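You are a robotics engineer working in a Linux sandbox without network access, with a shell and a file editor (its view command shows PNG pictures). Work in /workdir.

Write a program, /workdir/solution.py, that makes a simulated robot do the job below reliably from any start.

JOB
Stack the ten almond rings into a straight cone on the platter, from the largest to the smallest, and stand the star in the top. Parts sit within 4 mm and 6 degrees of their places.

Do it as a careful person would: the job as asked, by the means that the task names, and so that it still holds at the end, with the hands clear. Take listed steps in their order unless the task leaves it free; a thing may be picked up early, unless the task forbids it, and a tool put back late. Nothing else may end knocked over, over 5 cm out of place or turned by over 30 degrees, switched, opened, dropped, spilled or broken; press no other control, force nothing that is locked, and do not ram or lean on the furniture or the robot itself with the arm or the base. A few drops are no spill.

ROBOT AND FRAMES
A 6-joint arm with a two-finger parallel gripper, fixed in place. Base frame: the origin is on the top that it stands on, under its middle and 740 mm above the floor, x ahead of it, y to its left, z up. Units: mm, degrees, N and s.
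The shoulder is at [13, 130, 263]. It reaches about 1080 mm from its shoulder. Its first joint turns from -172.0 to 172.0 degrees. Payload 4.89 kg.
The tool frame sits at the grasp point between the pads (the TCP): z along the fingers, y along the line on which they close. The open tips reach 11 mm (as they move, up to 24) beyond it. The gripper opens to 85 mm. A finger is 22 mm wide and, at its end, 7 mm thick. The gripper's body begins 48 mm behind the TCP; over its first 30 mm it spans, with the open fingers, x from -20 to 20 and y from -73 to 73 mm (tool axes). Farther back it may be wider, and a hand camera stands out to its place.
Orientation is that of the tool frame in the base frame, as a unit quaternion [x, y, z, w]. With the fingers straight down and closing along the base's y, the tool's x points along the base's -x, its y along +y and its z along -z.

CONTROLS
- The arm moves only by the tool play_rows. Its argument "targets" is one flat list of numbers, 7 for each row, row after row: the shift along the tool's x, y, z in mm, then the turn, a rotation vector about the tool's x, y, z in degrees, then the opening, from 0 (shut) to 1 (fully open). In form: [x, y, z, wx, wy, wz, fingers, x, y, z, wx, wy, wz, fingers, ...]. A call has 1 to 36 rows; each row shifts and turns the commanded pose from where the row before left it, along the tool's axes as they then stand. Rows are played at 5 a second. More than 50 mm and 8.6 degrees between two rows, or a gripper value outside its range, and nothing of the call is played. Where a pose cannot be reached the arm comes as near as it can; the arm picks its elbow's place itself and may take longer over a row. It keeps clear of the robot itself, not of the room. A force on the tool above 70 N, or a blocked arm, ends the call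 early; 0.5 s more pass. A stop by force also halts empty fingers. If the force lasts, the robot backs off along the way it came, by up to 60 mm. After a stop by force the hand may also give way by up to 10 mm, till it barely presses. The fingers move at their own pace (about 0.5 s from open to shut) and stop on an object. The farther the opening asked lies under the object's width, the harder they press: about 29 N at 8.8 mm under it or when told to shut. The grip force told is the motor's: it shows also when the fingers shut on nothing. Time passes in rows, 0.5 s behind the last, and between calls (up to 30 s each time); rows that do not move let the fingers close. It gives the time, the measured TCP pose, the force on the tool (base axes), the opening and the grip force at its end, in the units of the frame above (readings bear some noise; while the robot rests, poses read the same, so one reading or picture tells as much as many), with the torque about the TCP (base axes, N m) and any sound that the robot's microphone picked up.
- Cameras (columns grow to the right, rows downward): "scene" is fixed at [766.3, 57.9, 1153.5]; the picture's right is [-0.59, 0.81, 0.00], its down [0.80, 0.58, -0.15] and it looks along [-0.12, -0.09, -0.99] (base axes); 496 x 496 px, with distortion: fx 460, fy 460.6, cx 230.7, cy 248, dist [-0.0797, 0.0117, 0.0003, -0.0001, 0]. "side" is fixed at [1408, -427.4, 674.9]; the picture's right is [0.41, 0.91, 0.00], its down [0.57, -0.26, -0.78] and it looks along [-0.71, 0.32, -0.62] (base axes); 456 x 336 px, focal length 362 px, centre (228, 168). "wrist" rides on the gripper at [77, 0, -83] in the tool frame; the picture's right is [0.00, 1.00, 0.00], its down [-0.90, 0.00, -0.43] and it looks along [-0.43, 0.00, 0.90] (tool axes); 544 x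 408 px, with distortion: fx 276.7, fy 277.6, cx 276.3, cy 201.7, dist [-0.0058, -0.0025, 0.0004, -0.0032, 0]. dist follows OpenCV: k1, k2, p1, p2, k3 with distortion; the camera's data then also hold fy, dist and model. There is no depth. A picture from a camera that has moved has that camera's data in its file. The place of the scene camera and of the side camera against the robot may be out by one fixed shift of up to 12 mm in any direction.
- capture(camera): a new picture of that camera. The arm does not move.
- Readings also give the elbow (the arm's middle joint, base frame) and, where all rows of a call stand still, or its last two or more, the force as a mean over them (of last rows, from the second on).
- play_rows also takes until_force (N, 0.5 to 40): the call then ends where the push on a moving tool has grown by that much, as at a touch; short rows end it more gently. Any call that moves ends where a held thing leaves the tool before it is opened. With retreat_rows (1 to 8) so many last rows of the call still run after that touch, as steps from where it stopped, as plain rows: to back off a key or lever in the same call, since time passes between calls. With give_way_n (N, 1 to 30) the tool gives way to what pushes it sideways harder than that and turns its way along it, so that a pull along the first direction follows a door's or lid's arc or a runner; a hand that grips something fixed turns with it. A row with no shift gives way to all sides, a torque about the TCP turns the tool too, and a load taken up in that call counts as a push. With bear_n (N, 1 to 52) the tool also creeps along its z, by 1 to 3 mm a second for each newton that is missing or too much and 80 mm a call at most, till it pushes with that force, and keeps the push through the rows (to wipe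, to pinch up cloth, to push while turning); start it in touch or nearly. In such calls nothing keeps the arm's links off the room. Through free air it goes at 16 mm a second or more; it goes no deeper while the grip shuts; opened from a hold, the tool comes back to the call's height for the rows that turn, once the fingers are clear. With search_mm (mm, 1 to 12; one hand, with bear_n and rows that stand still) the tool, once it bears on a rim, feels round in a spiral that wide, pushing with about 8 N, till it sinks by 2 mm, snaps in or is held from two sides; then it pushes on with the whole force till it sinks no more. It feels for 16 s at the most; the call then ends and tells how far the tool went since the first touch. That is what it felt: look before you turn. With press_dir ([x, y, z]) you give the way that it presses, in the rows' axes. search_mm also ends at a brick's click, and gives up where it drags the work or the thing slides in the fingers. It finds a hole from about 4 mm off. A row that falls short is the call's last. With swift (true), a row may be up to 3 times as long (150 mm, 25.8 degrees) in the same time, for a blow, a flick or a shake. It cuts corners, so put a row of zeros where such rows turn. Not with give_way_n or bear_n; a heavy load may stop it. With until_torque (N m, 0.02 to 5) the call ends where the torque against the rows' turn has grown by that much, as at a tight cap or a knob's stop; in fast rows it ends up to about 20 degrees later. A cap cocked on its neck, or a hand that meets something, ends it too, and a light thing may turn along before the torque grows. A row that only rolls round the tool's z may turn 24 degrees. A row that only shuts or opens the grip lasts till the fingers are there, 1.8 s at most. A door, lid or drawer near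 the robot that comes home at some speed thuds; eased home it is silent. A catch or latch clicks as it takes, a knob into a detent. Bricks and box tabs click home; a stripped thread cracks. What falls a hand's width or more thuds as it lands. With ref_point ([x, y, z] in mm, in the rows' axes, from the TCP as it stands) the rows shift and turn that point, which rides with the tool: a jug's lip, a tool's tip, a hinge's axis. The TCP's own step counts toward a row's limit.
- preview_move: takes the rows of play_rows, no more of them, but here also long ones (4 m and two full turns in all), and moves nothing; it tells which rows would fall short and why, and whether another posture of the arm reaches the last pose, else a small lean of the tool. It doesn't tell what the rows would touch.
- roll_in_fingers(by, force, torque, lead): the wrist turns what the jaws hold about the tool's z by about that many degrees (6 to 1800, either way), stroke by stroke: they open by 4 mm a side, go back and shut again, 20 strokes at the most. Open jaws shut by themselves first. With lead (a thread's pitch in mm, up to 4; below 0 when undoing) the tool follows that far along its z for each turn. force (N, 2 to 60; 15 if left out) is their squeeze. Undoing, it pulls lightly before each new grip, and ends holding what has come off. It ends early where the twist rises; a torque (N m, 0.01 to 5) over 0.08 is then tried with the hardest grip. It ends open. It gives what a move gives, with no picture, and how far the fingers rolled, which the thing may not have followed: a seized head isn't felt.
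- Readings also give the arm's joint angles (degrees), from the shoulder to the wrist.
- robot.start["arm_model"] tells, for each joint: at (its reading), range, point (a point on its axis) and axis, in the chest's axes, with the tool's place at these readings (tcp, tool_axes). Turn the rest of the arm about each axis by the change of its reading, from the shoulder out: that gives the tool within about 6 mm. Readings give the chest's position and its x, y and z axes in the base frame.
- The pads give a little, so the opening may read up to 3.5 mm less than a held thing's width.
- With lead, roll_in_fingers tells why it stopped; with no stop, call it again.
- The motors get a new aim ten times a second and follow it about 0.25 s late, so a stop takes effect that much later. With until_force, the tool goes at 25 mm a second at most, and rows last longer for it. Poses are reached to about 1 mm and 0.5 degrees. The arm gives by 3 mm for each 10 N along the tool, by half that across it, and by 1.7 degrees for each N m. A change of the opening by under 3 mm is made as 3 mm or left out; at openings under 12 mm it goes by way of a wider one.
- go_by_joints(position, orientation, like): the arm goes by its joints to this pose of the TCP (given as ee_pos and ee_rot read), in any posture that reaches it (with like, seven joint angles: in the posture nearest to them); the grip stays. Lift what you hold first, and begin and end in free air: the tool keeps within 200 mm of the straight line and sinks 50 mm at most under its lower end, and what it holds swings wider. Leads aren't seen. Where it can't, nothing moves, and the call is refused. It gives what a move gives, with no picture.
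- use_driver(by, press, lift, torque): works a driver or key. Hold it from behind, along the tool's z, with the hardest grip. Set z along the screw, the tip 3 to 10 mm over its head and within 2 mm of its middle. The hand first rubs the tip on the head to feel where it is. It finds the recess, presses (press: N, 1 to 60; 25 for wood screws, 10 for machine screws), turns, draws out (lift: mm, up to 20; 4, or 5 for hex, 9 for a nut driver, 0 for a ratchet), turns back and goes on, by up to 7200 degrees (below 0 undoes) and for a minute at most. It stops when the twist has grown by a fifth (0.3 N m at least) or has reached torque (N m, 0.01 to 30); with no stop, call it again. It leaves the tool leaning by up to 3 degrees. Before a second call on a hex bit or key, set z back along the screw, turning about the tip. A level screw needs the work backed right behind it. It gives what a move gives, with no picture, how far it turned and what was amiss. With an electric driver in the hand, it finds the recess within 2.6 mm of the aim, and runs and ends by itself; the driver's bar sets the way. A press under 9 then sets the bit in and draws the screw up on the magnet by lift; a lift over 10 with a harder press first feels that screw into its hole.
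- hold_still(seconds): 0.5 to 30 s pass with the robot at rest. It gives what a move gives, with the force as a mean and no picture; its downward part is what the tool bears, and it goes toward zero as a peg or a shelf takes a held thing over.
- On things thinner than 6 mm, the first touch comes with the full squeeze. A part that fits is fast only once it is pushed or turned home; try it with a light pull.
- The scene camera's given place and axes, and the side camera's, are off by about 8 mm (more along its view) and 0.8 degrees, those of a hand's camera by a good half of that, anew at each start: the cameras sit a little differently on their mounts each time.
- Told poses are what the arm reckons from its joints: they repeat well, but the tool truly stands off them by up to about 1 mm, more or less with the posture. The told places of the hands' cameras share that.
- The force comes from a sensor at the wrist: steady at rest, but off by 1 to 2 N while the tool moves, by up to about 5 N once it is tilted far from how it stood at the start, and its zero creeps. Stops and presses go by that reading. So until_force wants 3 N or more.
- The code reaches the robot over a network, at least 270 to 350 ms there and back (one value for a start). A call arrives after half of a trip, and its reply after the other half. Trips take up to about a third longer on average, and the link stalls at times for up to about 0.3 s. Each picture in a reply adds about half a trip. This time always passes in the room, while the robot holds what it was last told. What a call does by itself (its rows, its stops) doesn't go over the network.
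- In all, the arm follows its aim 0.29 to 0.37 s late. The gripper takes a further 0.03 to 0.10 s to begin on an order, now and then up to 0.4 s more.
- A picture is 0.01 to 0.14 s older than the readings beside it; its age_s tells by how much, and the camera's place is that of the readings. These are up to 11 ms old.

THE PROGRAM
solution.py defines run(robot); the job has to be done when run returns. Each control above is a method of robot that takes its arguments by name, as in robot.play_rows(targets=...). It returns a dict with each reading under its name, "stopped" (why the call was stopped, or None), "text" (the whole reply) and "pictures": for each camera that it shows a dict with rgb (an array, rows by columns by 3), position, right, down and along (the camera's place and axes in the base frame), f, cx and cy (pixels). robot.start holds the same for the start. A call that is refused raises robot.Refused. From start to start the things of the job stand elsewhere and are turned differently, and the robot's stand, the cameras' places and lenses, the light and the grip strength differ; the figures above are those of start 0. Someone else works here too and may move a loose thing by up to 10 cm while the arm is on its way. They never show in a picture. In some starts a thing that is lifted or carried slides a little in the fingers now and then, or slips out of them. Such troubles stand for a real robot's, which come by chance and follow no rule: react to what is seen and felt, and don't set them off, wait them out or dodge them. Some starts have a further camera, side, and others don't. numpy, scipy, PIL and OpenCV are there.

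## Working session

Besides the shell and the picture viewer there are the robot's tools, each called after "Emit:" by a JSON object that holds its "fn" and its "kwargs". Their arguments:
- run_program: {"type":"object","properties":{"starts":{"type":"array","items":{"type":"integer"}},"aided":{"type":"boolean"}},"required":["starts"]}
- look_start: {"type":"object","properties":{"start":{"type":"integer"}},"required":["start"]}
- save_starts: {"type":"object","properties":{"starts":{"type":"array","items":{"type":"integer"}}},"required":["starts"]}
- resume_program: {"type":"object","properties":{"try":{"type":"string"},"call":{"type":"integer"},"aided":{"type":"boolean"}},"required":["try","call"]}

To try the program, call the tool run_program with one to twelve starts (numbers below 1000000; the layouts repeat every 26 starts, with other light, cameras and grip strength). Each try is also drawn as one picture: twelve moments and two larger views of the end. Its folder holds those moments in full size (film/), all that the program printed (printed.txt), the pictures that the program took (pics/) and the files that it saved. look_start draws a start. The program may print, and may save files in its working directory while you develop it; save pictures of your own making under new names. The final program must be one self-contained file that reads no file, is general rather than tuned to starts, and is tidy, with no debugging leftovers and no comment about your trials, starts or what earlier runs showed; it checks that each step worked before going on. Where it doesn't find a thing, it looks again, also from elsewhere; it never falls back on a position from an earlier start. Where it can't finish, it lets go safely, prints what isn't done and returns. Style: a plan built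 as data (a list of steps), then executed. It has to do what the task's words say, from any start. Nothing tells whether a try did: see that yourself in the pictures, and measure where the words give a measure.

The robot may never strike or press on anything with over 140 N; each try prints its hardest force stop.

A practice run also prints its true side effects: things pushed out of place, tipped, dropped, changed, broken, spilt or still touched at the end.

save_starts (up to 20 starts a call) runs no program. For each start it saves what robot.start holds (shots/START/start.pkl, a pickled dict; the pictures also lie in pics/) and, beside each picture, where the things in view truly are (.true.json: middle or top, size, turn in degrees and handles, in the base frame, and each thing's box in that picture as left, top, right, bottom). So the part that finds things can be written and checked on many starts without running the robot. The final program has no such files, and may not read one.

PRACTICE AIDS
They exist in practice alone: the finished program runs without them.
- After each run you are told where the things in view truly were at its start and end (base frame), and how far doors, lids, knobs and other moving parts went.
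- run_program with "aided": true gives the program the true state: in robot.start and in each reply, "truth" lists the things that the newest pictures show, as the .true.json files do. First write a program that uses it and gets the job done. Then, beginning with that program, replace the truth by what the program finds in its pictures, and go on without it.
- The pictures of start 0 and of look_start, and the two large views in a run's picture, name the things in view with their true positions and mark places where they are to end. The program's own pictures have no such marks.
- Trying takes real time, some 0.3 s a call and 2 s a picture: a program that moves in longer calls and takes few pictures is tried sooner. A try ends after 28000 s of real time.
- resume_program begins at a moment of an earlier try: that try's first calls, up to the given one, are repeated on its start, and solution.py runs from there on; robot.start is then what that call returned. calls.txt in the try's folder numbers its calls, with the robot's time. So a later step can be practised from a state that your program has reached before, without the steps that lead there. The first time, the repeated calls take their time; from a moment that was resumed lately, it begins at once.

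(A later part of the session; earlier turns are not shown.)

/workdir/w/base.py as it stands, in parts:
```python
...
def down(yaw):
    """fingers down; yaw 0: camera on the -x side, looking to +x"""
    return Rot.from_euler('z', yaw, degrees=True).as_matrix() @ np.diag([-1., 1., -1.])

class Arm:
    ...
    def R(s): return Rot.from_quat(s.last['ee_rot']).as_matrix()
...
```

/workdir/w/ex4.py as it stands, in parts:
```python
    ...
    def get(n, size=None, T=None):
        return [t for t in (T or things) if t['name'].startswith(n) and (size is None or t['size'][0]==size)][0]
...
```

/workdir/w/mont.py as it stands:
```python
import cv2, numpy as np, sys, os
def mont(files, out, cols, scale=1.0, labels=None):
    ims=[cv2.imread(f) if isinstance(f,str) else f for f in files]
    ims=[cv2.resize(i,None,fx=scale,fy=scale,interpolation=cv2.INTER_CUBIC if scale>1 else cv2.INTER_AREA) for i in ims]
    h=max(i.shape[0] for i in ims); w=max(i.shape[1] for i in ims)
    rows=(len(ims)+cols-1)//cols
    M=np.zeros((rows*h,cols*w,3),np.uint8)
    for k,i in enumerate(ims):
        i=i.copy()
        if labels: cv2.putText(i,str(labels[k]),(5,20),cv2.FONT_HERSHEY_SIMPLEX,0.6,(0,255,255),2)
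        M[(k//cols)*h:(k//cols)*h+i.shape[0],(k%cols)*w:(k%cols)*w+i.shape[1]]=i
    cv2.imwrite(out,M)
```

```bash
cd /workdir; ls runs/007_start0 runs/007_start2 | head -20; cat > w/kin.py <<'E'
import numpy as np
from scipy.spatial.transform import Rotation as Rot
UP=np.array([0,0,1.])
def ik(p,R):
    W=p-242.1*R[:,2]; v=W-[60,0,263]; r=np.hypot(v[0],v[1])
    if r<135: return None
    q1=np.arctan2(v[1],v[0])-np.arcsin(134/r)
    er=np.array([np.cos(q1),np.sin(q1),0]); el=np.array([-er[1],er[0],0])
    d=np.cross(R[:,2],el); d/=np.linalg.norm(d)
    q6=np.degrees(np.arccos(R[:,2]@el))
    W1=W-100*d-127*el; u=W1-[60,0,263]; a,b=u@er,u[2]; L=np.hypot(a,b)
    c=(L*L-425**2-392**2)/(2*425*392)
    if abs(c)>1: return None
    q4=np.arccos(c); q2=np.arctan2(a,b)-np.arctan2(392*np.sin(q4),425+392*np.cos(q4))
    phi=np.arctan2(-d[2],d@er)
    x=-R[:,0]; q7=-np.degrees(np.arctan2(np.cross(d,x)@-R[:,2],d@x))
    E=np.array([60,0,263])+425*(np.sin(q2)*er+np.cos(q2)*UP)
    return dict(q=np.array([np.degrees(q1),np.degrees(q2),np.degrees(q4),np.degrees(q2+q4-phi),q6,q7]),er=er,el=el,d=d,W=W,W1=W1,E=E)
E
python3 - <<'E'
import sys,pickle,re,collections; sys.path.insert(0,'/workdir/w')
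from kin import *
for p,q,j in [([451.7,218.8,97.7],[-0.376,0.901,0.084,0.198],[2.1,18.7,147.4,184.7,73.1,-40.4]),([254.9,447.0,79.1],[-0.002,0.976,0.0,0.217],[61.2,27.3,131.2,171.2,111.7,58.6])]:
    print(np.round(ik(np.array(p),Rot.from_quat(q).as_matrix())['q'],1),j)
L=pickle.load(open('/workdir/runs/007_start0/log.pkl','rb'))
print(collections.Counter(re.sub(r'[\d.]+','N',t) for *_,t in L['probe']).most_common(12))
E
```

```text
runs/007_start0:
calls.txt
film
film.png
log.pkl
pics
printed.txt
solution.py

runs/007_start2:
calls.txt
film
film.png
log.pkl
pics
printed.txt
solution.py
[  2.1  18.6 147.3 184.5  73.2 -40.4] [2.1, 18.7, 147.4, 184.7, 73.1, -40.4]
[ 61.2  27.2 131.2 171.2 111.8  58.6] [61.2, 27.3, 131.2, 171.2, 111.7, 58.6]
[('every row is in reach', 147), ("would fall short: row N (row N: the arm would meet the robot's body; short by N mm and N degrees; another posture of the arm reaches the last pose)", 84), ("would fall short: row N (row N: the arm would meet the robot's body; short by N mm and N degrees; no clear posture reaches the last pose from here; it does with the tool turned by [-N, N, N] degrees about the base axes)", 75), ("would fall short: row N (row N: the arm would meet the robot's body; short by N mm and N degrees; no clear posture reaches the last pose from here; it does with the tool turned by [-N, N, -N] degrees about the base axes)", 55), ("would fall short: row N (row N: the arm would meet the robot's body; short by N mm and N degrees; no clear posture reaches the last pose from here)", 43), ("would fall short: row N (row N: the arm would meet the robot's body; short by N mm and N degrees; no clear posture reaches the last pose from here; it does with the tool turned by [-N, -N, N] degrees about the base axes)", 31), ("would fall short: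 row N (row N: the arm would meet the robot's body; short by N mm and N degrees; no clear posture reaches the last pose from here; it does with the tool turned by [N, N, N] degrees about the base axes)", 21), ("would fall short: row N (row N: the arm would meet the robot's body; short by N mm and N degrees; no clear posture reaches the last pose from here; it does with the tool turned by [-N, -N, -N] degrees about the base axes)", 12), ("would fall short: row N (row N: the arm would meet the robot's body; short by N mm and N degrees; no clear posture reaches the last pose from here; it does with the tool turned by [N, -N, -N] degrees about the base axes)", 10), ("would fall short: row N (row N: the arm would meet the robot's body; short by N mm and N degrees; no clear posture reaches the last pose from here; it does with the tool turned by [N, -N, N] degrees about the base axes)", 10), ("would fall short: row N (row N: the arm would meet the robot's body; short by N mm and N degrees; no clear posture reaches the last pose from here; it does with the tool turned by [N, N, -N] degrees about the base axes)", 8), ('would fall short: row N, N (row N: joint N at its end (N is at the shoulder); short by N mm and N degrees; another posture of the arm reaches the last pose)', 2)]
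```

```bash
cd /workdir; cat > w/probe.py <<'E'
import sys,pickle,re,collections; sys.path.insert(0,'/workdir/w')
from kin import *
import matplotlib; matplotlib.use('Agg'); import matplotlib.pyplot as plt
L=pickle.load(open('/workdir/runs/007_start0/log.pkl','rb'))
rows=[]
for pm,p1,R,t in L['probe']:
    if t.startswith('every'): p=p1; ok=1
    else:
        m=re.match(r"would fall short: row 2 \(row 2: the arm would meet the robot's body; short by ([\d.]+) mm",t)
        if not m: continue
        p=p1+(pm-p1)/np.linalg.norm(pm-p1)*float(m.group(1)); ok=0
    k=ik(p,R)
    if k is None: continue
    rows.append((ok,p,R,k))
print(len(rows))
fig,ax=plt.subplots(2,3,figsize=(15,9))
for ok,p,R,k in rows:
    c='g' if ok else 'r'; q=k['q']; B=np.array([60,0,0])
    ax[0,0].plot(q[2],q[3],c+'.'); ax[0,1].plot((k['W1']-B)@k['er'],k['W1'][2],c+'.')
    cam=p+R@[77,0,-83]
    ax[0,2].plot(np.hypot(*(cam-B)[:2]),cam[2],c+'.')
    ax[1,0].plot(np.hypot(*(p-B)[:2]),p[2],c+'.')
    ax[1,1].plot(q[2],q[5],c+'.')
    if p[2]<70: ax[1,2].plot(p[0],p[1],c+'.')
for a,t in zip(ax.flat,['q4,q5','W1','cam','tcp','q4,q7','xy low']): a.set_title(t)
plt.tight_layout(); plt.savefig('/workdir/w/m1.png',dpi=80)
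E
python3 w/probe.py
```

```text
Traceback (most recent call last):
  File "/workdir/w/probe.py", line 3, in <module>
    import matplotlib; matplotlib.use('Agg'); import matplotlib.pyplot as plt
    ^^^^^^^^^^^^^^^^^
ModuleNotFoundError: No module named 'matplotlib'
```

```bash
cd /workdir; cat >> w/mont.py <<'E'
def scatter(pts, title, size=420):
    """pts: list of (x,y,bgr)"""
    I=np.full((size,size,3),255,np.uint8); x=np.array([p[0] for p in pts]); y=np.array([p[1] for p in pts])
    x0,x1,y0,y1=x.min(),x.max(),y.min(),y.max()
    f=lambda a,b:(int(40+(a-x0)/(x1-x0+1e-9)*(size-55)),int(size-25-(b-y0)/(y1-y0+1e-9)*(size-50)))
    for t in np.linspace(0,1,6):
        a=x0+t*(x1-x0); b=y0+t*(y1-y0)
        cv2.line(I,f(a,y0),f(a,y1),(225,225,225)); cv2.line(I,f(x0,b),f(x1,b),(225,225,225))
        cv2.putText(I,'%.4g'%round(a,1),(f(a,y0)[0]-14,size-8),0,.35,(0,0,0)); cv2.putText(I,'%.4g'%round(b,1),(0,f(x0,b)[1]+3),0,.35,(0,0,0))
    for a,b,c in pts: cv2.circle(I,f(a,b),2,c,-1)
    cv2.putText(I,title,(60,15),0,.5,(0,0,0)); return I
E
python3 - <<'E'
import re
s=open('/workdir/w/probe.py').read()
s=s.replace("import matplotlib; matplotlib.use('Agg'); import matplotlib.pyplot as plt","from mont import *")
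s=s[:s.index('fig,ax')]+'''
P=[[] for _ in range(6)]
for ok,p,R,k in rows:
    c=(0,160,0) if ok else (0,0,255); q=k['q']; B=np.array([60,0,0]); cam=p+R@[77,0,-83]
    P[0].append((q[2],q[3],c)); P[1].append(((k['W1']-B)@k['er'],k['W1'][2],c)); P[2].append((np.hypot(*(cam-B)[:2]),cam[2],c))
    P[3].append((np.hypot(*(p-B)[:2]),p[2],c)); P[4].append((q[2],q[5],c))
    if p[2]<70: P[5].append((p[0],p[1],c))
mont([scatter(p,t) for p,t in zip(P,['q4,q5','W1','cam','tcp','q4,q7','xy low'])],'/workdir/w/m1.png',3)
'''
open('/workdir/w/probe.py','w').write(s)
E
python3 w/probe.py
```

```text
496
```

View /workdir/w/m1.png

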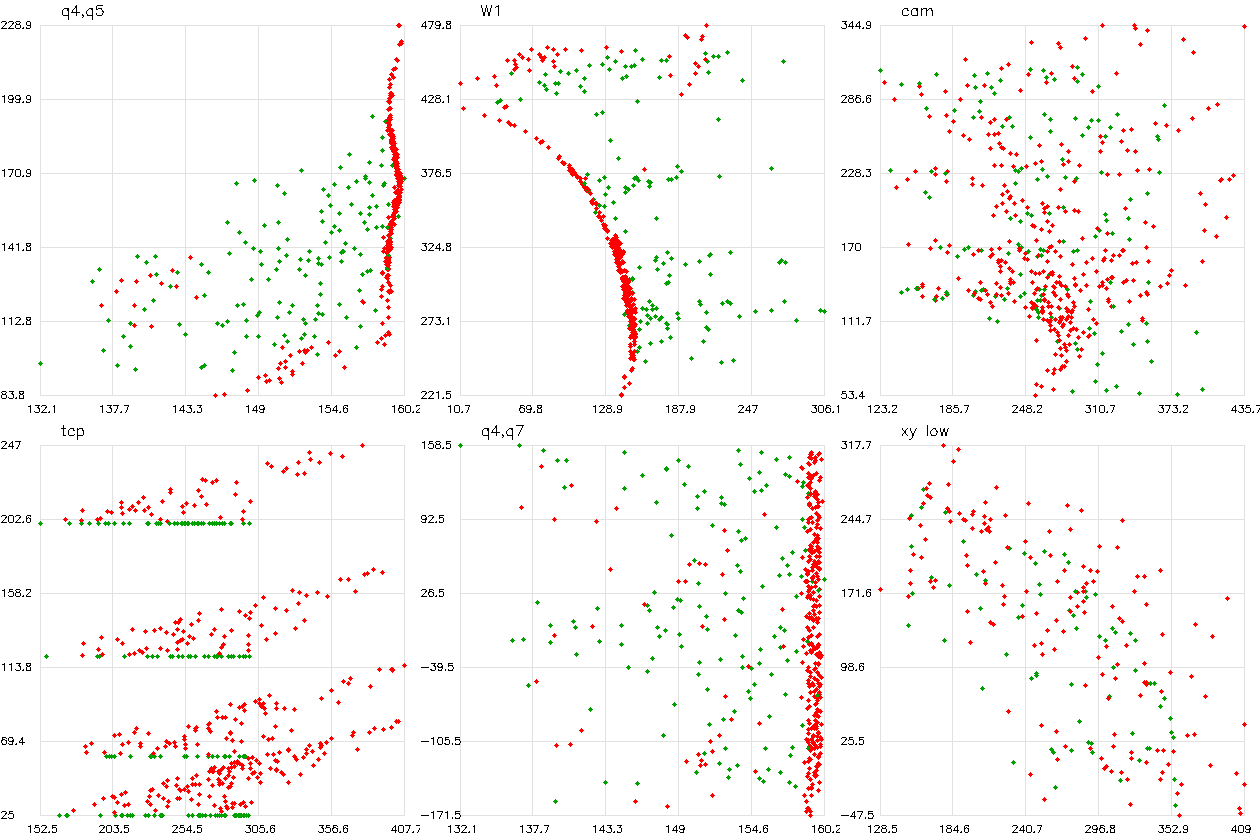

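```bash
cd /workdir; cat > w/probe2.py <<'E'
exec(open('/workdir/w/probe.py').read().split('P=[[]')[0])
def seg(P,a,b):
    t=np.clip((P-a)@(b-a)/((b-a)@(b-a)),0,1); return np.linalg.norm(P-a-t*(b-a))
out=[]
for ok,p,R,k in rows:
    if k['q'][2]>158.3: continue
    S=np.array([60,0,263.]); el=k['el']
    caps=dict(up=(S+138*el,k['E']+138*el),sh=(S,S+138*el),fore=(k['E']+7*el,k['W1']+7*el),w1=(k['W1']+7*el,k['W1']+134*el),base=(S,S*[1,1,0]))
    pts=dict(cam=p+R@[80,0,-95],tip=p+R@[0,0,10],body=p+R@[0,0,-100],fl=p+R@[0,0,-160],fy=p+R@[0,45,-45],fy2=p+R@[0,-45,-45])
    D={(a,b):seg(P,*c) for a,P in pts.items() for b,c in caps.items()}
    out.append((ok,D,k['q']))
keys=list(out[0][1])
gmin={kk:min(D[kk] for ok,D,q in out if ok) for kk in keys}
print({k:round(v) for k,v in gmin.items() if v<160})
for ok,D,q in out:
    if not ok:
        b=sorted(keys,key=lambda kk:D[kk])[:2]
        print(np.round(q).astype(int),[(kk,round(D[kk])) for kk in b],end=' ; ')
E
python3 w/probe2.py | cut -c1-2500; python3 -c "
import sys,pickle; sys.path.insert(0,'w')
from mont import *
L=pickle.load(open('runs/007_start7/log.pkl','rb'))
ims=[p[1]['rgb'][:,:,::-1] for p in L['pics']]
mont(ims[:15],'w/m1.png',5,0.7)
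"
```

```text
496
{('cam', 'up'): 113, ('cam', 'sh'): 111, ('cam', 'fore'): 116, ('cam', 'w1'): 116, ('cam', 'base'): 135, ('tip', 'up'): 159, ('tip', 'sh'): 150, ('tip', 'base'): 148, ('body', 'up'): 150, ('body', 'sh'): 150, ('body', 'w1'): 155, ('fl', 'fore'): 143, ('fl', 'w1'): 121, ('fy', 'up'): 111, ('fy', 'sh'): 109, ('fy', 'base'): 152, ('fy2', 'up'): 116, ('fy2', 'sh'): 116, ('fy2', 'base'): 157}
[ 42 -18 138 125  84 -52] [(('fl', 'w1'), 129), (('cam', 'w1'), 161)] ; [ -40  -48  150   94   73 -117] [(('fy', 'up'), 104), (('fy', 'sh'), 104)] ; [-28 -42 150  89  65  52] [(('fy2', 'up'), 106), (('fy2', 'sh'), 106)] ; [ -17  -37  148   86   82 -164] [(('fy', 'sh'), 105), (('fy', 'up'), 107)] ; [ 36 -21 139 119  78  92] [(('fl', 'w1'), 129), (('body', 'w1'), 173)] ; [-63 -64 155  95  64  96] [(('fy2', 'up'), 114), (('fy2', 'sh'), 114)] ; [-44 -62 158 104  78 126] [(('fy2', 'up'), 123), (('fy2', 'sh'), 123)] ; [ 53 -16 144 122 119 101] [(('fl', 'w1'), 123), (('fl', 'fore'), 146)] ; [-33 -42 151  90  64  53] [(('fy2', 'up'), 106), (('fy2', 'sh'), 106)] ; [ 38 -20 144 138 106  47] [(('fl', 'w1'), 127), (('fl', 'fore'), 161)] ; [-18 -53 152  96  86  43] [(('fy2', 'sh'), 106), (('fy2', 'up'), 108)] ; [-30 -13 152 107  88   3] [(('cam', 'up'), 100), (('cam', 'sh'), 100)] ; [ -43  -49  151   93   85 -154] [(('fy', 'sh'), 109), (('fy', 'up'), 113)] ; [ -24  -48  152   92   63 -115] [(('fy', 'up'), 111), (('fy', 'sh'), 111)] ; [ -74  -44  151   89   61 -123] [(('fy', 'up'), 109), (('fy', 'sh'), 109)] ; [ -4 -45 151 102  90  -3] [(('cam', 'sh'), 99), (('cam', 'up'), 99)] ; [  51  -17  141  131  110 -109] [(('fl', 'w1'), 126), (('fl', 'fore'), 156)] ; [ 10 -43 149  92  79  37] [(('fy2', 'sh'), 106), (('fy2', 'up'), 106)] ; [  9 -50 153 101  87  65] [(('fy2', 'sh'), 112), (('fy2',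 'up'), 113)] ; [ -7 -54 155 101  69 -90] [(('fy', 'up'), 116), (('fy', 'sh'), 116)] ; [ -42  -42  151   94   69 -127] [(('fy', 'up'), 108), (('fy', 'sh'), 108)] ; [ 66 -16 141 128 117 -96] [(('fl', 'w1'), 124), (('cam', 'w1'), 144)] ; [  57  -16  140  128  104 -109] [(('fl', 'w1'), 128), (('fl', 'fore'), 162)] ; [  12  -51  152  101   88 -100] [(('fy', 'sh'), 109), (('fy', 'up'), 109)] ; [ 37 -20 139 111  92 -11] [(('fl', 'w1'), 129), (('cam', 'w1'), 148)] ; [ -70  -44  150   89   64 -124] [(('fy', 'up'), 107), (('fy', 'sh'), 107)] ; [-38 -50 153 103  91 -86] [(('fy', 'sh'), 111), (('fy', 'up'), 111)] ; [ 47 -17 141 111 111 123] [(('fl', 'w1'), 126), (('fl', 'fore'), 155)] ; [-47 -45 151  97  78  52] [(('fy2', 'up'), 110), (('fy2', 'sh'), 110)] ; [ -26  -59  155   99   94 -133] [(('fy', 'sh'), 104), (('fy', 'up'), 115)] ; [ -11  -46  151   96   78 -127] [(('fy', 'up'), 109), (('fy', 'sh'), 109)] ; [-21 -41 149  91  76  36] [(('fy2', 'up'), 106), (('fy2', 'sh'), 106)] ; [ -12  -50  151   99   82 -106] [(('fy', 'up'), 108), (('fy', 'sh'), 108)] ; [  7 -51 152 101  85  82] [(('fy2', 'up'), 1
```

View /workdir/w/m1.png

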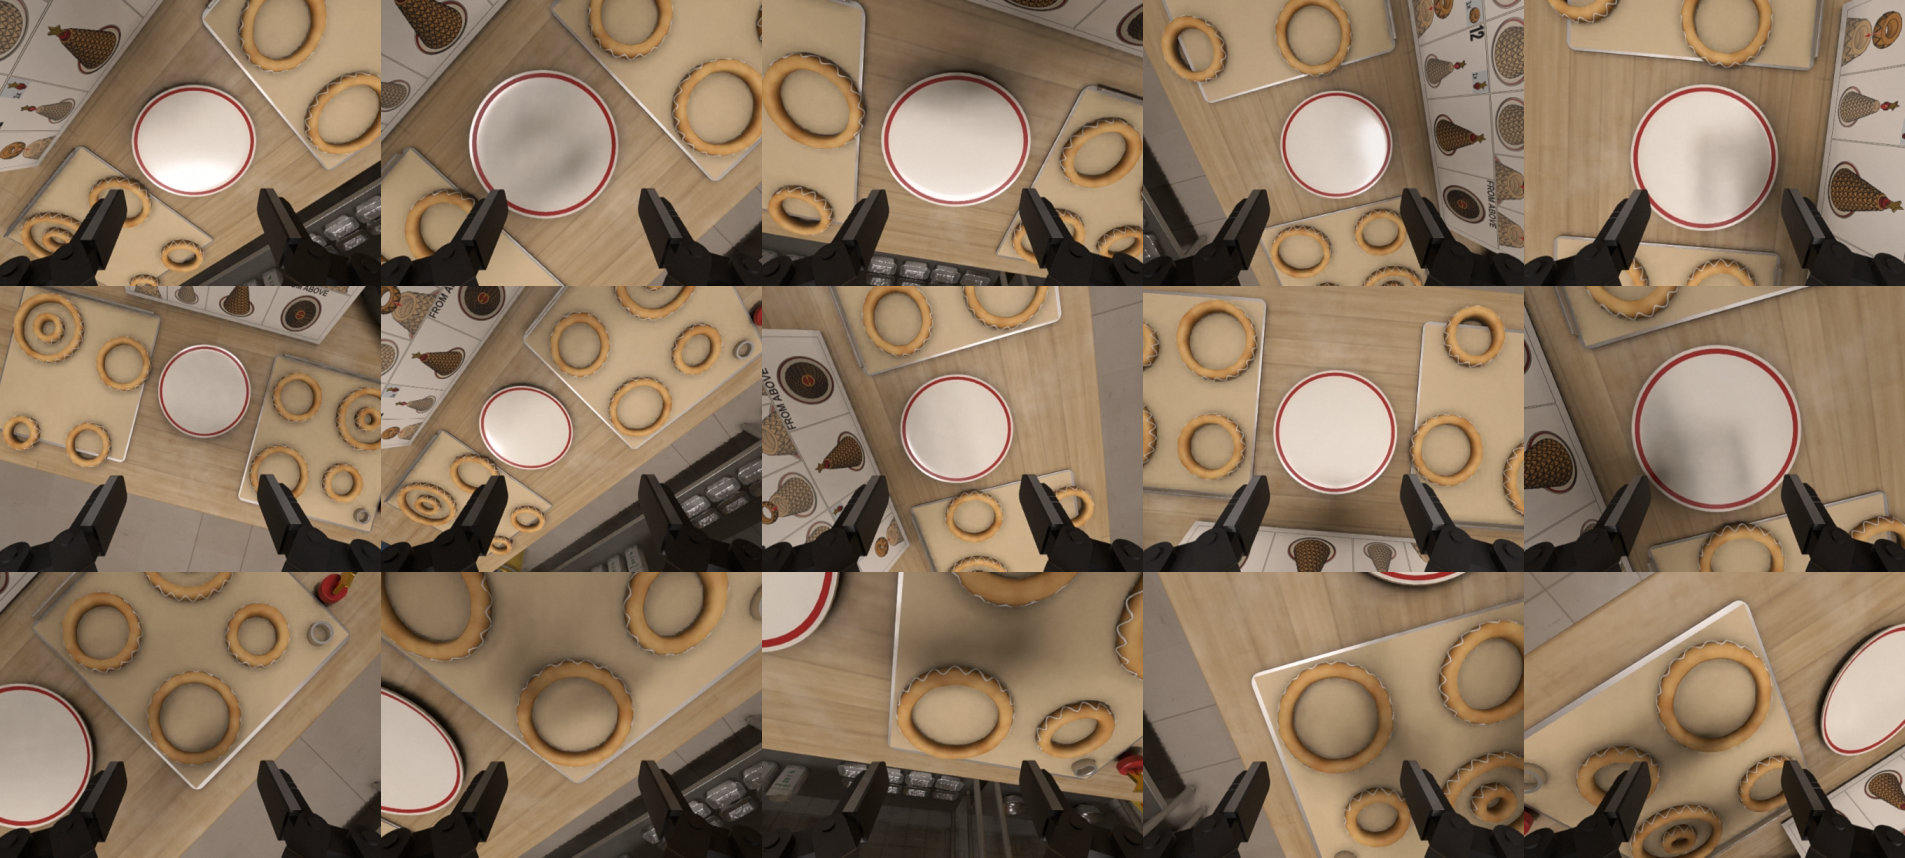

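```bash
cd /workdir; python3 - <<'E'
import sys,pickle; sys.path.insert(0,'w')
from mont import *
ims=[]
def feat(rgb):
    f=cv2.GaussianBlur(rgb.astype(np.float32),(0,0),0.8)+6; L=np.log(f)
    return L[...,0]-L[...,2], L[...,0]-L[...,1]
src=[pickle.load(open('runs/007_start7/log.pkl','rb'))['pics'][11][1]['rgb'],pickle.load(open('runs/007_start0/log.pkl','rb'))['pics'][17][1]['rgb'],pickle.load(open('runs/007_start2/log.pkl','rb'))['pics'][16][1]['rgb'],pickle.load(open('shots/16/start.pkl','rb'))['pictures']['scene']['rgb'][:408]]
for rgb in src:
    a,b=feat(rgb)
    ims+=[rgb[:,:,::-1],cv2.applyColorMap(np.clip(a/1.6*255,0,255).astype(np.uint8),cv2.COLORMAP_TURBO),cv2.applyColorMap(np.clip(b/0.8*255,0,255).astype(np.uint8),cv2.COLORMAP_TURBO)]
mont(ims,'w/m1.png',3,0.85)
E
```

```text
(no output)
```

View /workdir/w/m1.png

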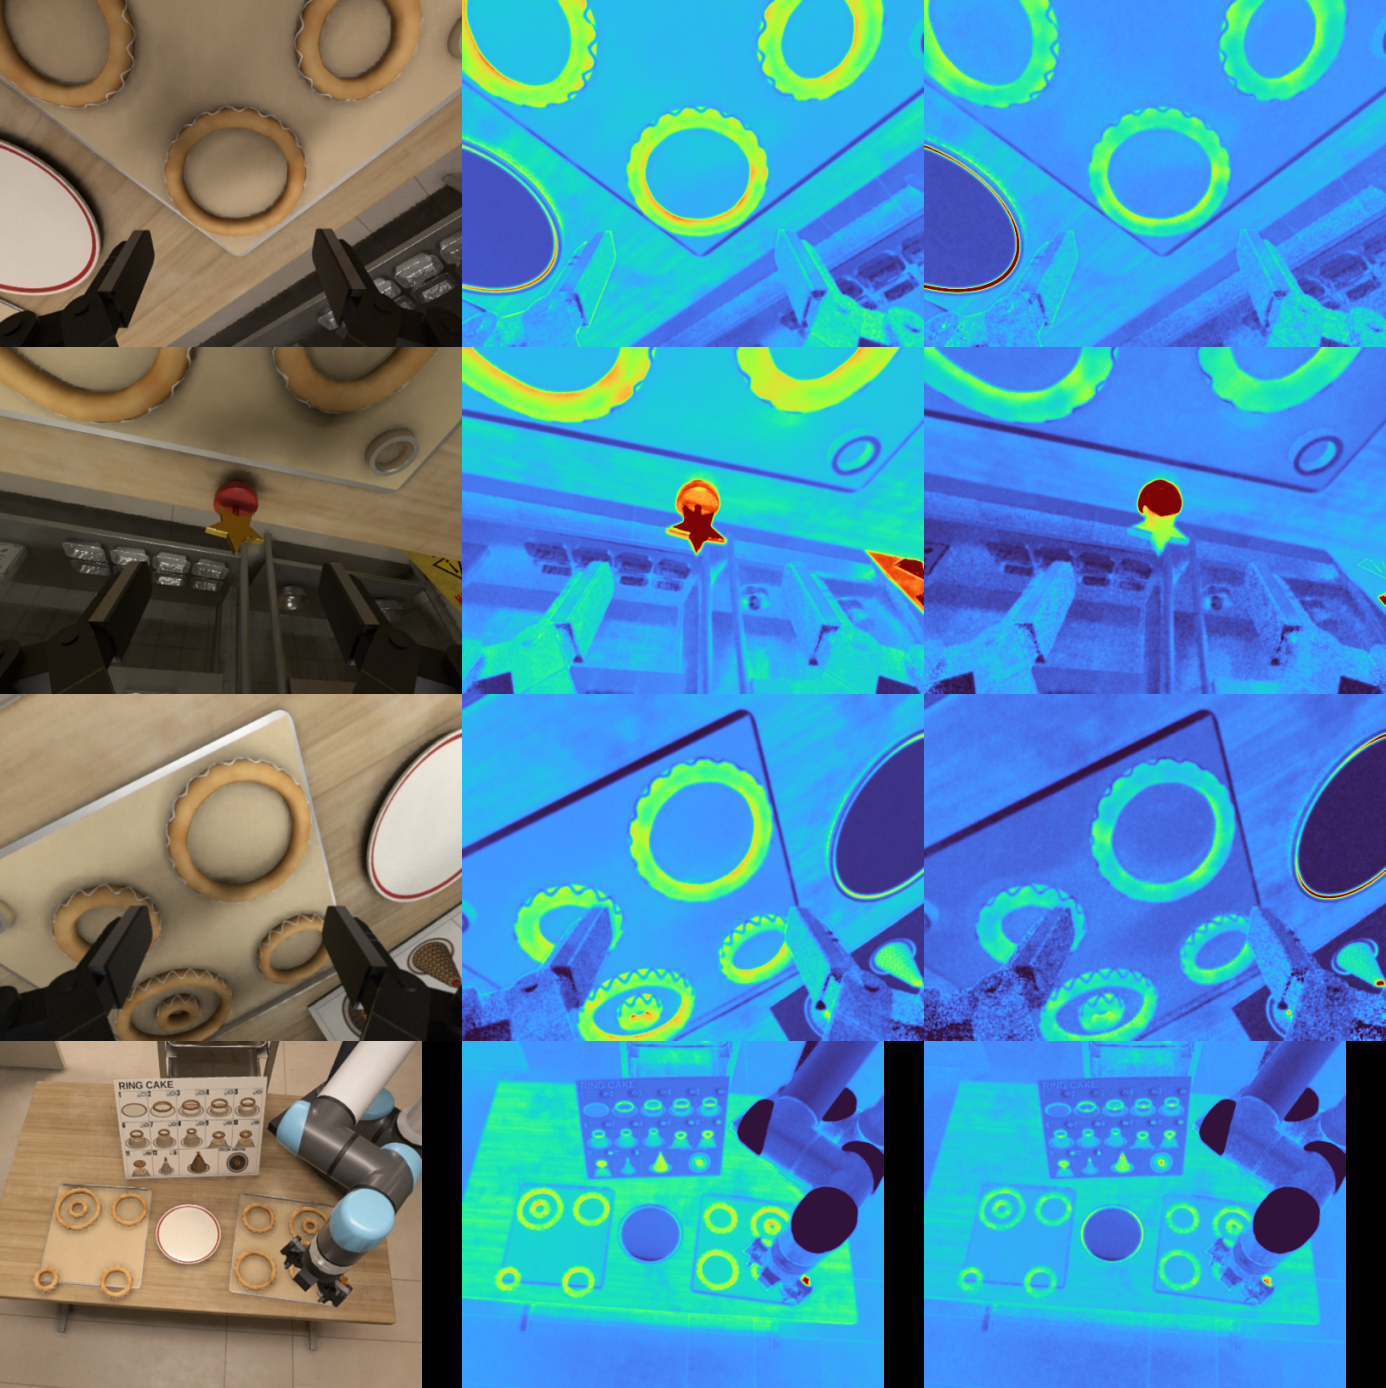

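```bash
mkdir -p /workdir/w/parts; cd /workdir; cat > w/parts/00_head.py <<'E'
"""Stack ten almond rings into a cone on the platter and stand the star in its top.

The fixed cameras give a rough map.  The hand camera, calibrated on the platter's red band,
measures each part just before it is gripped, in the fingers, and after it is set down.
Lengths are in mm, angles in degrees, and places in the robot's base frame.
"""
import itertools
from collections import namedtuple

import cv2
import numpy as np
from scipy.ndimage import gaussian_filter1d
from scipy.optimize import least_squares
from scipy.spatial.transform import Rotation

# The parts.
DIAMETERS = list(range(142, 51, -10))
WALL, RING_HEIGHT = 15.0, 13.0
SHEET_TOP = 4.0
PLATTER_RADIUS, PLATTER_FLOOR, PLATTER_RIM = 95.0, 8.0, 15.0
BAND_RADIUS, BAND_HEIGHT = 88.0, 14.0
CARD_WIDTH, CARD_DEPTH, CARD_HEIGHT = 420.0, 193.0, 265.0

UP = np.array([0.0, 0.0, 1.0])

Pose = namedtuple("Pose", "p R")


class Trouble(Exception):
    """A step did not go as it should."""


# ---------------------------------------------------------------- geometry

def unit(v):
    return v / np.linalg.norm(v, axis=-1, keepdims=True)


def turn(axis, degrees):
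    return Rotation.from_rotvec(np.radians(degrees) * np.asarray(axis, float)).as_matrix()


def heading(degrees):
    a = np.radians(degrees)
    return np.stack([np.cos(a), np.sin(a), np.zeros_like(a)], -1)


def bearing(v):
    return float(np.degrees(np.arctan2(v[1], v[0])))


def angle_between(a, b):
    return float(np.degrees(np.arctan2(np.linalg.norm(np.cross(a, b)), a @ b)))


def swing(a, b):
    """The shortest turn that takes direction a to direction b."""
    axis = np.cross(a, b)
    size = np.linalg.norm(axis)
    return np.eye(3) if size < 1e-9 else turn(axis / size, angle_between(a, b))


def apart(a, b):
    """Horizontal distance."""
    return float(np.hypot(a[0] - b[0], a[1] - b[1]))


def at_height(p, z):
    return np.array([p[0], p[1], z], float)


def compose(a, b):
    return Pose(a.p + a.R @ b.p, a.R @ b.R)


def inverse(a):
    return Pose(-a.R.T @ a.p, a.R.T)


def shifted(pose, by):
    return Pose(pose.p + by, pose.R)


def nudged(pose, by):
    """The pose shifted by by[:3] and turned by the rotation vector by[3:] (base axes)."""
    return Pose(pose.p + by[:3], turn(by[3:], 1) @ pose.R)


def hand_axes(yaw, pitch=0.0):
    """Fingers down with the camera behind them as seen along yaw; pitch leans them towards it."""
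    return turn(UP, yaw) @ np.diag([-1.0, 1.0, -1.0]) @ turn([0, 1, 0], pitch)


def tip_reach(opening):
    """How far the fingertips stand beyond the TCP at this opening."""
    return np.sqrt(57.15 ** 2 - (opening / 2 - 5.7) ** 2) - 33.0


def box_corners(xs, ys, zs):
    return np.array(list(itertools.product(xs, ys, zs)), float)

E
cat > w/parts/10_view.py <<'E'

# ---------------------------------------------------------------- pictures

class View:
    """A picture, its camera, and colour ratios that do not change with light and shade."""

    def __init__(self, picture):
        self.lens = picture
        self.rgb = cv2.GaussianBlur(np.asarray(picture["rgb"], np.float32), (0, 0), 0.7)
        logs = np.log(self.rgb + 6.0)
        self.warm = logs[..., 0] - logs[..., 2]
        self.red = logs[..., 0] - logs[..., 1]
        self.light = logs.mean(-1)
        axes = np.array([picture["right"], picture["down"], picture["along"]], float).T
        self.told = Pose(np.array(picture["position"], float), Rotation.from_matrix(axes).as_matrix())
        self.pose = self.told
        self.hand = None
        self.clear = np.ones(self.warm.shape, np.float32)

    def correct(self, fix):
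        """Apply the hand camera's mounting error: a shift and a turn in its own axes."""
        self.pose = compose(self.told, Pose(fix[:3], turn(fix[3:], 1)))

    def mask_hand(self, hand, opening):
        """Leave out the part of a hand camera's picture that the fingers fill."""
        self.hand = hand
        half, tip = opening / 2, tip_reach(opening)
        for side in (-1, 1):
            pad = box_corners((-12, 12), (side * (half - 1.5), side * (half + 9)), (tip + 1.5, tip - 40))
            back = box_corners((-12, 12), (side * (half + 17),), (tip - 18, tip - 40))
            knuckle = box_corners((-19, 19), (side * (half - 1.5), side * (half + 26)), (tip - 38,))
            root = box_corners((-21, 21), (0, side * 76), (-66,))
            for part in (np.vstack([pad, back]), np.vstack([knuckle, root])):
                pixels = self.project(hand.p + part @ hand.R.T)
                cv2.fillConvexPoly(self.clear, cv2.convexHull(np.round(pixels).astype(np.int32)), 0.0)

    def project(self, points):
        local = (points - self.pose.p) @ self.pose.R
        depth = np.maximum(local[..., 2], 1e-3)
        x, y = np.clip(local[..., 0] / depth, -3, 3), np.clip(local[..., 1] / depth, -3, 3)
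        k1, k2, p1, p2, k3 = self.lens.get("dist", np.zeros(5))
        r2 = np.minimum(x * x + y * y, 2.0)
        radial = 1 + r2 * (k1 + r2 * (k2 + r2 * k3))
        u = x * radial + 2 * p1 * x * y + p2 * (r2 + 2 * x * x)
        v = y * radial + 2 * p2 * x * y + p1 * (r2 + 2 * y * y)
        f = self.lens["f"]
        return np.stack([f * u + self.lens["cx"], self.lens.get("fy", f) * v + self.lens["cy"]], -1) - PIXEL_MIDDLE

    def on_plane(self, pixels, z):
        """Where the rays through these pixels meet the level plane at height z."""
        f = self.lens["f"]
        matrix = np.array([[f, 0, self.lens["cx"]], [0, self.lens.get("fy", f), self.lens["cy"]], [0, 0, 1]])
        pixels = np.asarray(pixels, float).reshape(-1, 1, 2) + PIXEL_MIDDLE
        flat = cv2.undistortPoints(pixels, matrix, np.array(self.lens.get("dist", np.zeros(5)), float))[:, 0]
        rays = np.column_stack([flat, np.ones(len(flat))]) @ self.pose.R.T
        return self.pose.p + rays * ((z - self.pose.p[2]) / np.minimum(rays[:, 2], -1e-3))[:, None]

    def sample(self, image, pixels):
        grid = np.ascontiguousarray(pixels.reshape((-1, 1, 2) if pixels.ndim == 2 else pixels.shape), np.float32)
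        values = cv2.remap(image, grid, None, cv2.INTER_LINEAR, borderMode=cv2.BORDER_CONSTANT)
        return values.reshape(pixels.shape[:-1] + image.shape[2:])

    def sees(self, pixels):
        return self.sample(self.clear, pixels) > 0.99

    def pixels_per_mm(self, point):
        return self.lens["f"] / max((point - self.pose.p) @ self.pose.R[:, 2], 1.0)


class Plan:
    """A picture redrawn as seen from straight above, on a square grid at height z."""

    def __init__(self, view, middle, reach, z, step):
        ticks = np.arange(-reach, reach + step / 2, step)
        x, y = np.meshgrid(middle[0] + ticks, middle[1] + ticks)
        self.points = np.stack([x, y, np.full_like(x, z)], -1)
        self.view, self.step = view, step
        self.pixels = view.project(self.points)
        self.seen = view.sees(self.pixels).astype(np.float32)

    def circle_means(self, image, radius, width, sectors):
        """For each cell, the image's mean on each sector of a circle round it (NaN if unseen)."""
        size = int((radius + width) / self.step) + 2
        x, y = np.meshgrid(*[np.arange(-size, size + 1) * self.step] * 2)
        band = np.clip((width / 2 - abs(np.hypot(x, y) - radius)) / self.step + 0.5, 0, 1)
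        sector = np.floor(np.arctan2(y, x) / (2 * np.pi) * sectors) % sectors
        values = self.view.sample(image, self.pixels) * self.seen
        means = []
        for k in range(sectors):
            kernel = (band * (sector == k)).astype(np.float32)
            kernel /= kernel.sum()
            total, share = (cv2.filter2D(m, -1, kernel, borderType=cv2.BORDER_CONSTANT) for m in (values, self.seen))
            means.append(np.where(share > 0.6, total / np.maximum(share, 0.6), np.nan))
        return np.array(means)

    def peaks(self, score, least, spacing):
        """The score's local maxima above least, as (score, place), best first."""
        score = score.astype(np.float32)
        size = 2 * int(spacing / self.step) + 1
        top = (score >= cv2.dilate(score, np.ones((size, size), np.uint8))) & (score > least)
        return sorted(zip(score[top].tolist(), self.points[top]), key=lambda peak: -peak[0])


Trace = namedtuple("Trace", "view index pixels normals tried")


def trace(view, image, points, along, inward, reach, least, ridge=0.0):
    """Look across a model's outline, up to reach mm, for a rise of the image towards its inside.

    With ridge (a width in mm) it looks for a bright line instead.
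    """
    pixels = view.project(points)
    tangents = view.project(points + 0.5 * along) - pixels
    normals = unit(tangents[:, ::-1] * [1, -1] + 1e-9)
    normals *= np.sign(((view.project(points + 0.5 * inward) - pixels) * normals).sum(1))[:, None]
    scale = view.pixels_per_mm(points.mean(0))
    span = max(reach * scale, 1.5)
    blur = max(ridge * scale / 3, 0.8)
    steps = np.arange(-span - 3 * blur, span + 3 * blur + 0.25, 0.5)
    lines = pixels[:, None] + steps[:, None] * normals[:, None]
    profile = view.sample(image, lines)
    if ridge:
        response = (gaussian_filter1d(profile, 2 * blur, mode="nearest")
                    - gaussian_filter1d(profile, 5 * blur, mode="nearest"))
    else:
        response = gaussian_filter1d(profile, 2 * blur, order=1, mode="nearest") * 7 * blur
    best = np.argmax(response * (abs(steps) <= span) * (1 - 0.4 * (steps / span) ** 2), 1).clip(1, len(steps) - 2)
    rows = np.arange(len(points))
    before, peak, after = (response[rows, best + k] for k in (-1, 0, 1))
    offset = steps[best] + 0.25 * ((before - after) / np.minimum(before - 2 * peak + after, -1e-6)).clip(-2, 2)
    tried = view.sees(lines)[:, abs(steps) <= span + 1].all(1)
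    found = np.flatnonzero(tried & (peak > least) & (abs(offset) < span))
    return Trace(view, found, (pixels + offset[:, None] * normals)[found], normals[found], int(tried.sum()))


def misses(found, points):
    """By how many pixels the model's points miss the traced outline."""
    return ((found.view.project(points[found.index]) - found.pixels) * found.normals).sum(1)


def softened(errors, scale=0.7):
    """Residuals whose squares make a Cauchy loss, so that stray edges count for little."""
    return np.sign(errors) * scale * np.sqrt(np.log1p((errors / scale) ** 2))

E
cat > w/dev.py <<'E'
import sys,glob,pickle,json,os,time
sys.path.insert(0,'/workdir/w')
from mont import *
PIXEL_MIDDLE=0.0
for f in sorted(glob.glob('/workdir/w/parts/*.py')): exec(compile(open(f).read(),f,'exec'))
np.set_printoptions(precision=2,suppress=True,linewidth=170)
def truth(s):
    T={}
    for c in ['scene','side','wrist']:
        for x in json.load(open(f'/workdir/shots/{s}/pics/000_{c}.true.json'))['things']:
            if 'size' in x: T[(x['name'],tuple(x['centre']),x['size'][0])]=x
    return list(T.values())
def pick(T,n,size=None):
    r=[t for t in T if t['name'].startswith(n) and (size is None or t['size'][0]==size)]
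    return r[0] if r else None
STARTS=sorted(int(os.path.basename(os.path.dirname(f))) for f in glob.glob('/workdir/shots/*/start.pkl'))
E
cat > w/t1.py <<'E'
exec(open('/workdir/w/dev.py').read())
A=heading(np.arange(0,360,4.)); Tn=heading(np.arange(0,360,4.)+90)
for s in (0,2,7):
  L=pickle.load(open(f'/workdir/runs/007_start{s}/log.pkl','rb'))
  M=[]
  for tag,pic,p,q,o,_ in L['pics']:
    v=View(pic); h=Pose(np.array(p),Rotation.from_quat(q).as_matrix()); m=compose(inverse(h),v.told); M.append([*m.p,*m.R[:,2]*1000])
  print('mount',np.mean(M,0),np.std(M,0))
  for PIXEL_MIDDLE in (0,0.5):
    V=[]
    for tag,pic,p,q,o,_ in L['pics']:
        if tag=='platter':
            v=View(pic); v.mask_hand(Pose(np.array(p),Rotation.from_quat(q).as_matrix()),o); V.append(v)
    c=pick(L['things'],'red')['centre']
    x=np.array([0,0,0,0,0,0,c[0],c[1],14,88.])
    for reach in (12,8,4,3,3):
        P=x[6:9]+x[9]*A
        tr=[trace(v,v.red,P,Tn,-A,reach,0.05,ridge=5) for v in V]
        def res(x):
            for v in V: v.correct(x[:6])
            return np.concatenate([softened(misses(t,x[6:9]+x[9]*A)) for t in tr])
        r=least_squares(res,x); x=r.x; e=res(x)
    print(s,PIXEL_MIDDLE,x,c,'rms',e.std().round(3),[len(t.index) for t in tr], np.array([misses(t,x[6:9]+x[9]*A).std() for t in tr]))
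  ims=[]
  for v in V[:3]:
    I=v.rgb[:,:,::-1].astype(np.uint8).copy(); I[v.clear==0]=I[v.clear==0]//2+np.array([0,100,0],np.uint8); ims.append(I)
mont(ims,'/workdir/w/m1.png',3)
E
python3 w/t1.py
```

```text
mount [  76.82    0.07  -82.78 -430.78   -0.03  902.45] [0.24 0.34 0.26 1.27 1.97 0.61]
0 0 [   0.75   -0.42    0.74   -0.5    -0.44   -0.43  534.26 -134.65   12.46   89.42] [534.0, -135.0, 7.0] rms 0.134 [90, 81, 90, 90, 84, 90, 89, 90, 90, 84] [0.1  0.12 0.09 0.08 0.13 0.12 0.1  0.18 0.17 0.12]
0 0.5 [   0.78   -0.34    0.68   -0.39   -0.54   -0.44  534.26 -134.66   12.52   89.43] [534.0, -135.0, 7.0] rms 0.13 [90, 81, 90, 90, 84, 90, 89, 90, 90, 84] [0.1  0.11 0.09 0.08 0.13 0.11 0.09 0.19 0.17 0.11]
mount [  76.74   -0.06  -82.74 -430.57   -0.07  902.55] [0.22 0.26 0.22 1.64 1.85 0.78]
2 0 [ -1.35   1.93   3.28  -0.19  -0.     0.05 543.1    2.93  12.28  89.16] [544.0, 2.0, 7.0] rms 0.174 [90, 81, 90, 90, 83, 90, 88, 90, 90, 83] [0.18 0.15 0.14 0.14 0.23 0.11 0.13 0.12 0.32 0.07]
2 0.5 [ -1.31   2.01   3.23  -0.08  -0.1    0.04 543.1    2.93  12.34  89.17] [544.0, 2.0, 7.0] rms 0.175 [90, 82, 90, 90, 82, 90, 87, 90, 90, 82] [0.19 0.15 0.15 0.14 0.22 0.1  0.12 0.12 0.31 0.07]
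mount [  76.86   -0.07  -82.72 -430.16   -0.18  902.75] [0.3  0.32 0.32 1.62 1.33 0.77]
7 0 [  1.55  -8.66  -5.86  -0.15  -0.16   0.27 505.22 -31.09  12.34  89.25] [506.0, -32.0, 7.0] rms 0.139 [90, 81, 90, 90, 82, 90, 86, 90, 90, 81] [0.17 0.07 0.18 0.14 0.09 0.12 0.07 0.16 0.07 0.11]
7 0.5 [  1.58  -8.6   -5.94  -0.04  -0.26   0.26 505.21 -31.1   12.41  89.27] [506.0, -32.0, 7.0] rms 0.138 [90, 81, 90, 90, 82, 90, 86, 90, 90, 81] [0.17 0.07 0.19 0.14 0.09 0.11 0.06 0.15 0.07 0.11]
```

```bash
cd /workdir; sed -i 's/ - PIXEL_MIDDLE//; s/ + PIXEL_MIDDLE//' w/parts/10_view.py; sed -i 's/BAND_RADIUS, BAND_HEIGHT = 88.0, 14.0/BAND_RADIUS, BAND_HEIGHT = 89.3, 12.4/' w/parts/00_head.py
cat >> w/dev.py <<'E'
def load_views(path):
    L=pickle.load(open(path,'rb')); V={}
    A=heading(np.arange(0,360,4.)); Tn=heading(np.arange(0,360,4.)+90)
    for tag,pic,p,q,o,_ in L['pics']:
        v=View(pic); v.mask_hand(Pose(np.array(p),Rotation.from_quat(q).as_matrix()),o); V.setdefault(tag,[]).append(v)
    c=pick(L['things'],'red')['centre']; x=np.array([0,0,0,0,0,0,c[0],c[1],12.4])
    for reach in (12,8,4,3,3):
        tr=[trace(v,v.red,x[6:9]+89.3*A,Tn,-A,reach,0.05,ridge=5) for v in V['platter']]
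        def res(x):
            for v in V['platter']: v.correct(x[:6])
            return np.concatenate([softened(misses(t,x[6:9]+89.3*A)) for t in tr])
        x=least_squares(res,x).x
    for vs in V.values():
        for v in vs: v.correct(x[:6])
    return L,V,x
def zoom(v,c,r,pts=(),size=480):
    u=v.project(np.array(c,float)); k=size/(2*r*v.pixels_per_mm(np.array(c,float))); M=np.array([[k,0,size/2-k*u[0]],[0,k,size/2-k*u[1]]])
    I=cv2.warpAffine(np.ascontiguousarray(v.lens['rgb'][:,:,::-1]),M,(size,size),flags=cv2.INTER_CUBIC)
    for px,col in pts:
        for q in px: cv2.circle(I,tuple(int(a*16) for a in (M@[q[0],q[1],1])),16,col,-1,cv2.LINE_AA,4)
    return I
E
cat > w/t2.py <<'E'
exec(open('/workdir/w/dev.py').read())
th=np.arange(0,360,3.); A=heading(th); Tn=heading(th+90)
def outline(c,Rm,a,b,n,eye):
    M=c+Rm*A; d=eye-M; nr=d[:,2]; nz=-(d*A).sum(1); h=np.hypot(nr,nz); nr,nz=nr/h,nz/h
    q=n/(n-1); H=(abs(a*nr)**q+abs(b*nz)**q)**(1/q)
    sr=a*np.sign(nr)*(abs(a*nr)/H)**(q-1); sz=b*np.sign(nz)*(abs(b*nz)/H)**(q-1)
    S=sr[:,None]*A+sz[:,None]*UP; N=nr[:,None]*A+nz[:,None]*UP
    return np.vstack([M+S,M-S]),np.vstack([-N,N])
ims=[]
for s in (0,2,7):
  L,V,x=load_views(f'/workdir/runs/007_start{s}/log.pkl')
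  for D in (122,82):
    c=pick(L['things'],'alm',D)['centre']; vs=V['ring122']+V['platter'][5:7]
    x=np.array([c[0],c[1],10.5,D/2-7.5,7.5,6.5,2.5])
    for reach in (4,3,2,2):
        tr=[]
        for v in vs:
            P,N=outline(x[:3],*x[3:],v.pose.p); tr.append(trace(v,v.warm,P,np.vstack([Tn,Tn]),N,reach,0.15))
        res=lambda x:np.concatenate([softened(misses(t,outline(x[:3],*x[3:],t.view.pose.p)[0])) for t in tr])
        x=least_squares(res,x).x
    e=np.concatenate([misses(t,outline(x[:3],*x[3:],t.view.pose.p)[0]) for t in tr]); idx=np.concatenate([t.index for t in tr])
    print(s,D,x,c,'outer',np.percentile(e[idx<120],[10,25,50,75,90]),'inner',np.percentile(e[idx>=120],[10,25,50,75,90]),len(e),sum(t.tried for t in tr))
    if D==122: ims.append(zoom(tr[2].view,c,75,[(tr[2].pixels,(0,0,255)),(tr[2].view.project(outline(x[:3],*x[3:],tr[2].view.pose.p)[0]),(255,0,0))],600))
mont(ims,'/workdir/w/m1.png',3)
E
python3 w/t2.py
```

```text
0 122 [477.23  94.86   9.57  52.93   7.44   8.41   2.18] [477.0, 95.0, 10.0] outer [-1.09 -0.53 -0.01  0.51  0.99] inner [-0.61 -0.35  0.03  0.33  0.56] 1512 1560
0 82 [367.11 174.15   9.52  33.09   7.67   8.89   1.91] [366.0, 174.0, 10.0] outer [-1.11 -0.55 -0.05  0.55  1.1 ] inner [-0.54 -0.26 -0.01  0.25  0.5 ] 1355 1427
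2 122 [478.3  216.85   9.41  52.95   7.35   8.15   2.27] [479.0, 217.0, 10.0] outer [-1.1  -0.52 -0.03  0.54  0.94] inner [-0.66 -0.33  0.03  0.35  0.56] 1536 1583
2 82 [375.87 305.89   9.72  33.06   7.57   9.11   1.84] [376.0, 306.0, 10.0] outer [-1.31 -0.65  0.06  0.58  1.1 ] inner [-0.75 -0.44 -0.    0.45  0.85] 1348 1435
7 122 [457.3  196.58   8.66  53.12   7.41   7.92   2.36] [458.0, 196.0, 10.0] outer [-1.1  -0.48 -0.01  0.51  0.92] inner [-0.53 -0.3   0.01  0.28  0.51] 1516 1563
7 82 [350.08 280.13   9.17  33.09   7.59   8.59   2.02] [351.0, 280.0, 10.0] outer [-1.25 -0.58  0.09  0.64  1.19] inner [-0.68 -0.34 -0.02  0.3   0.59] 1294 1357
```

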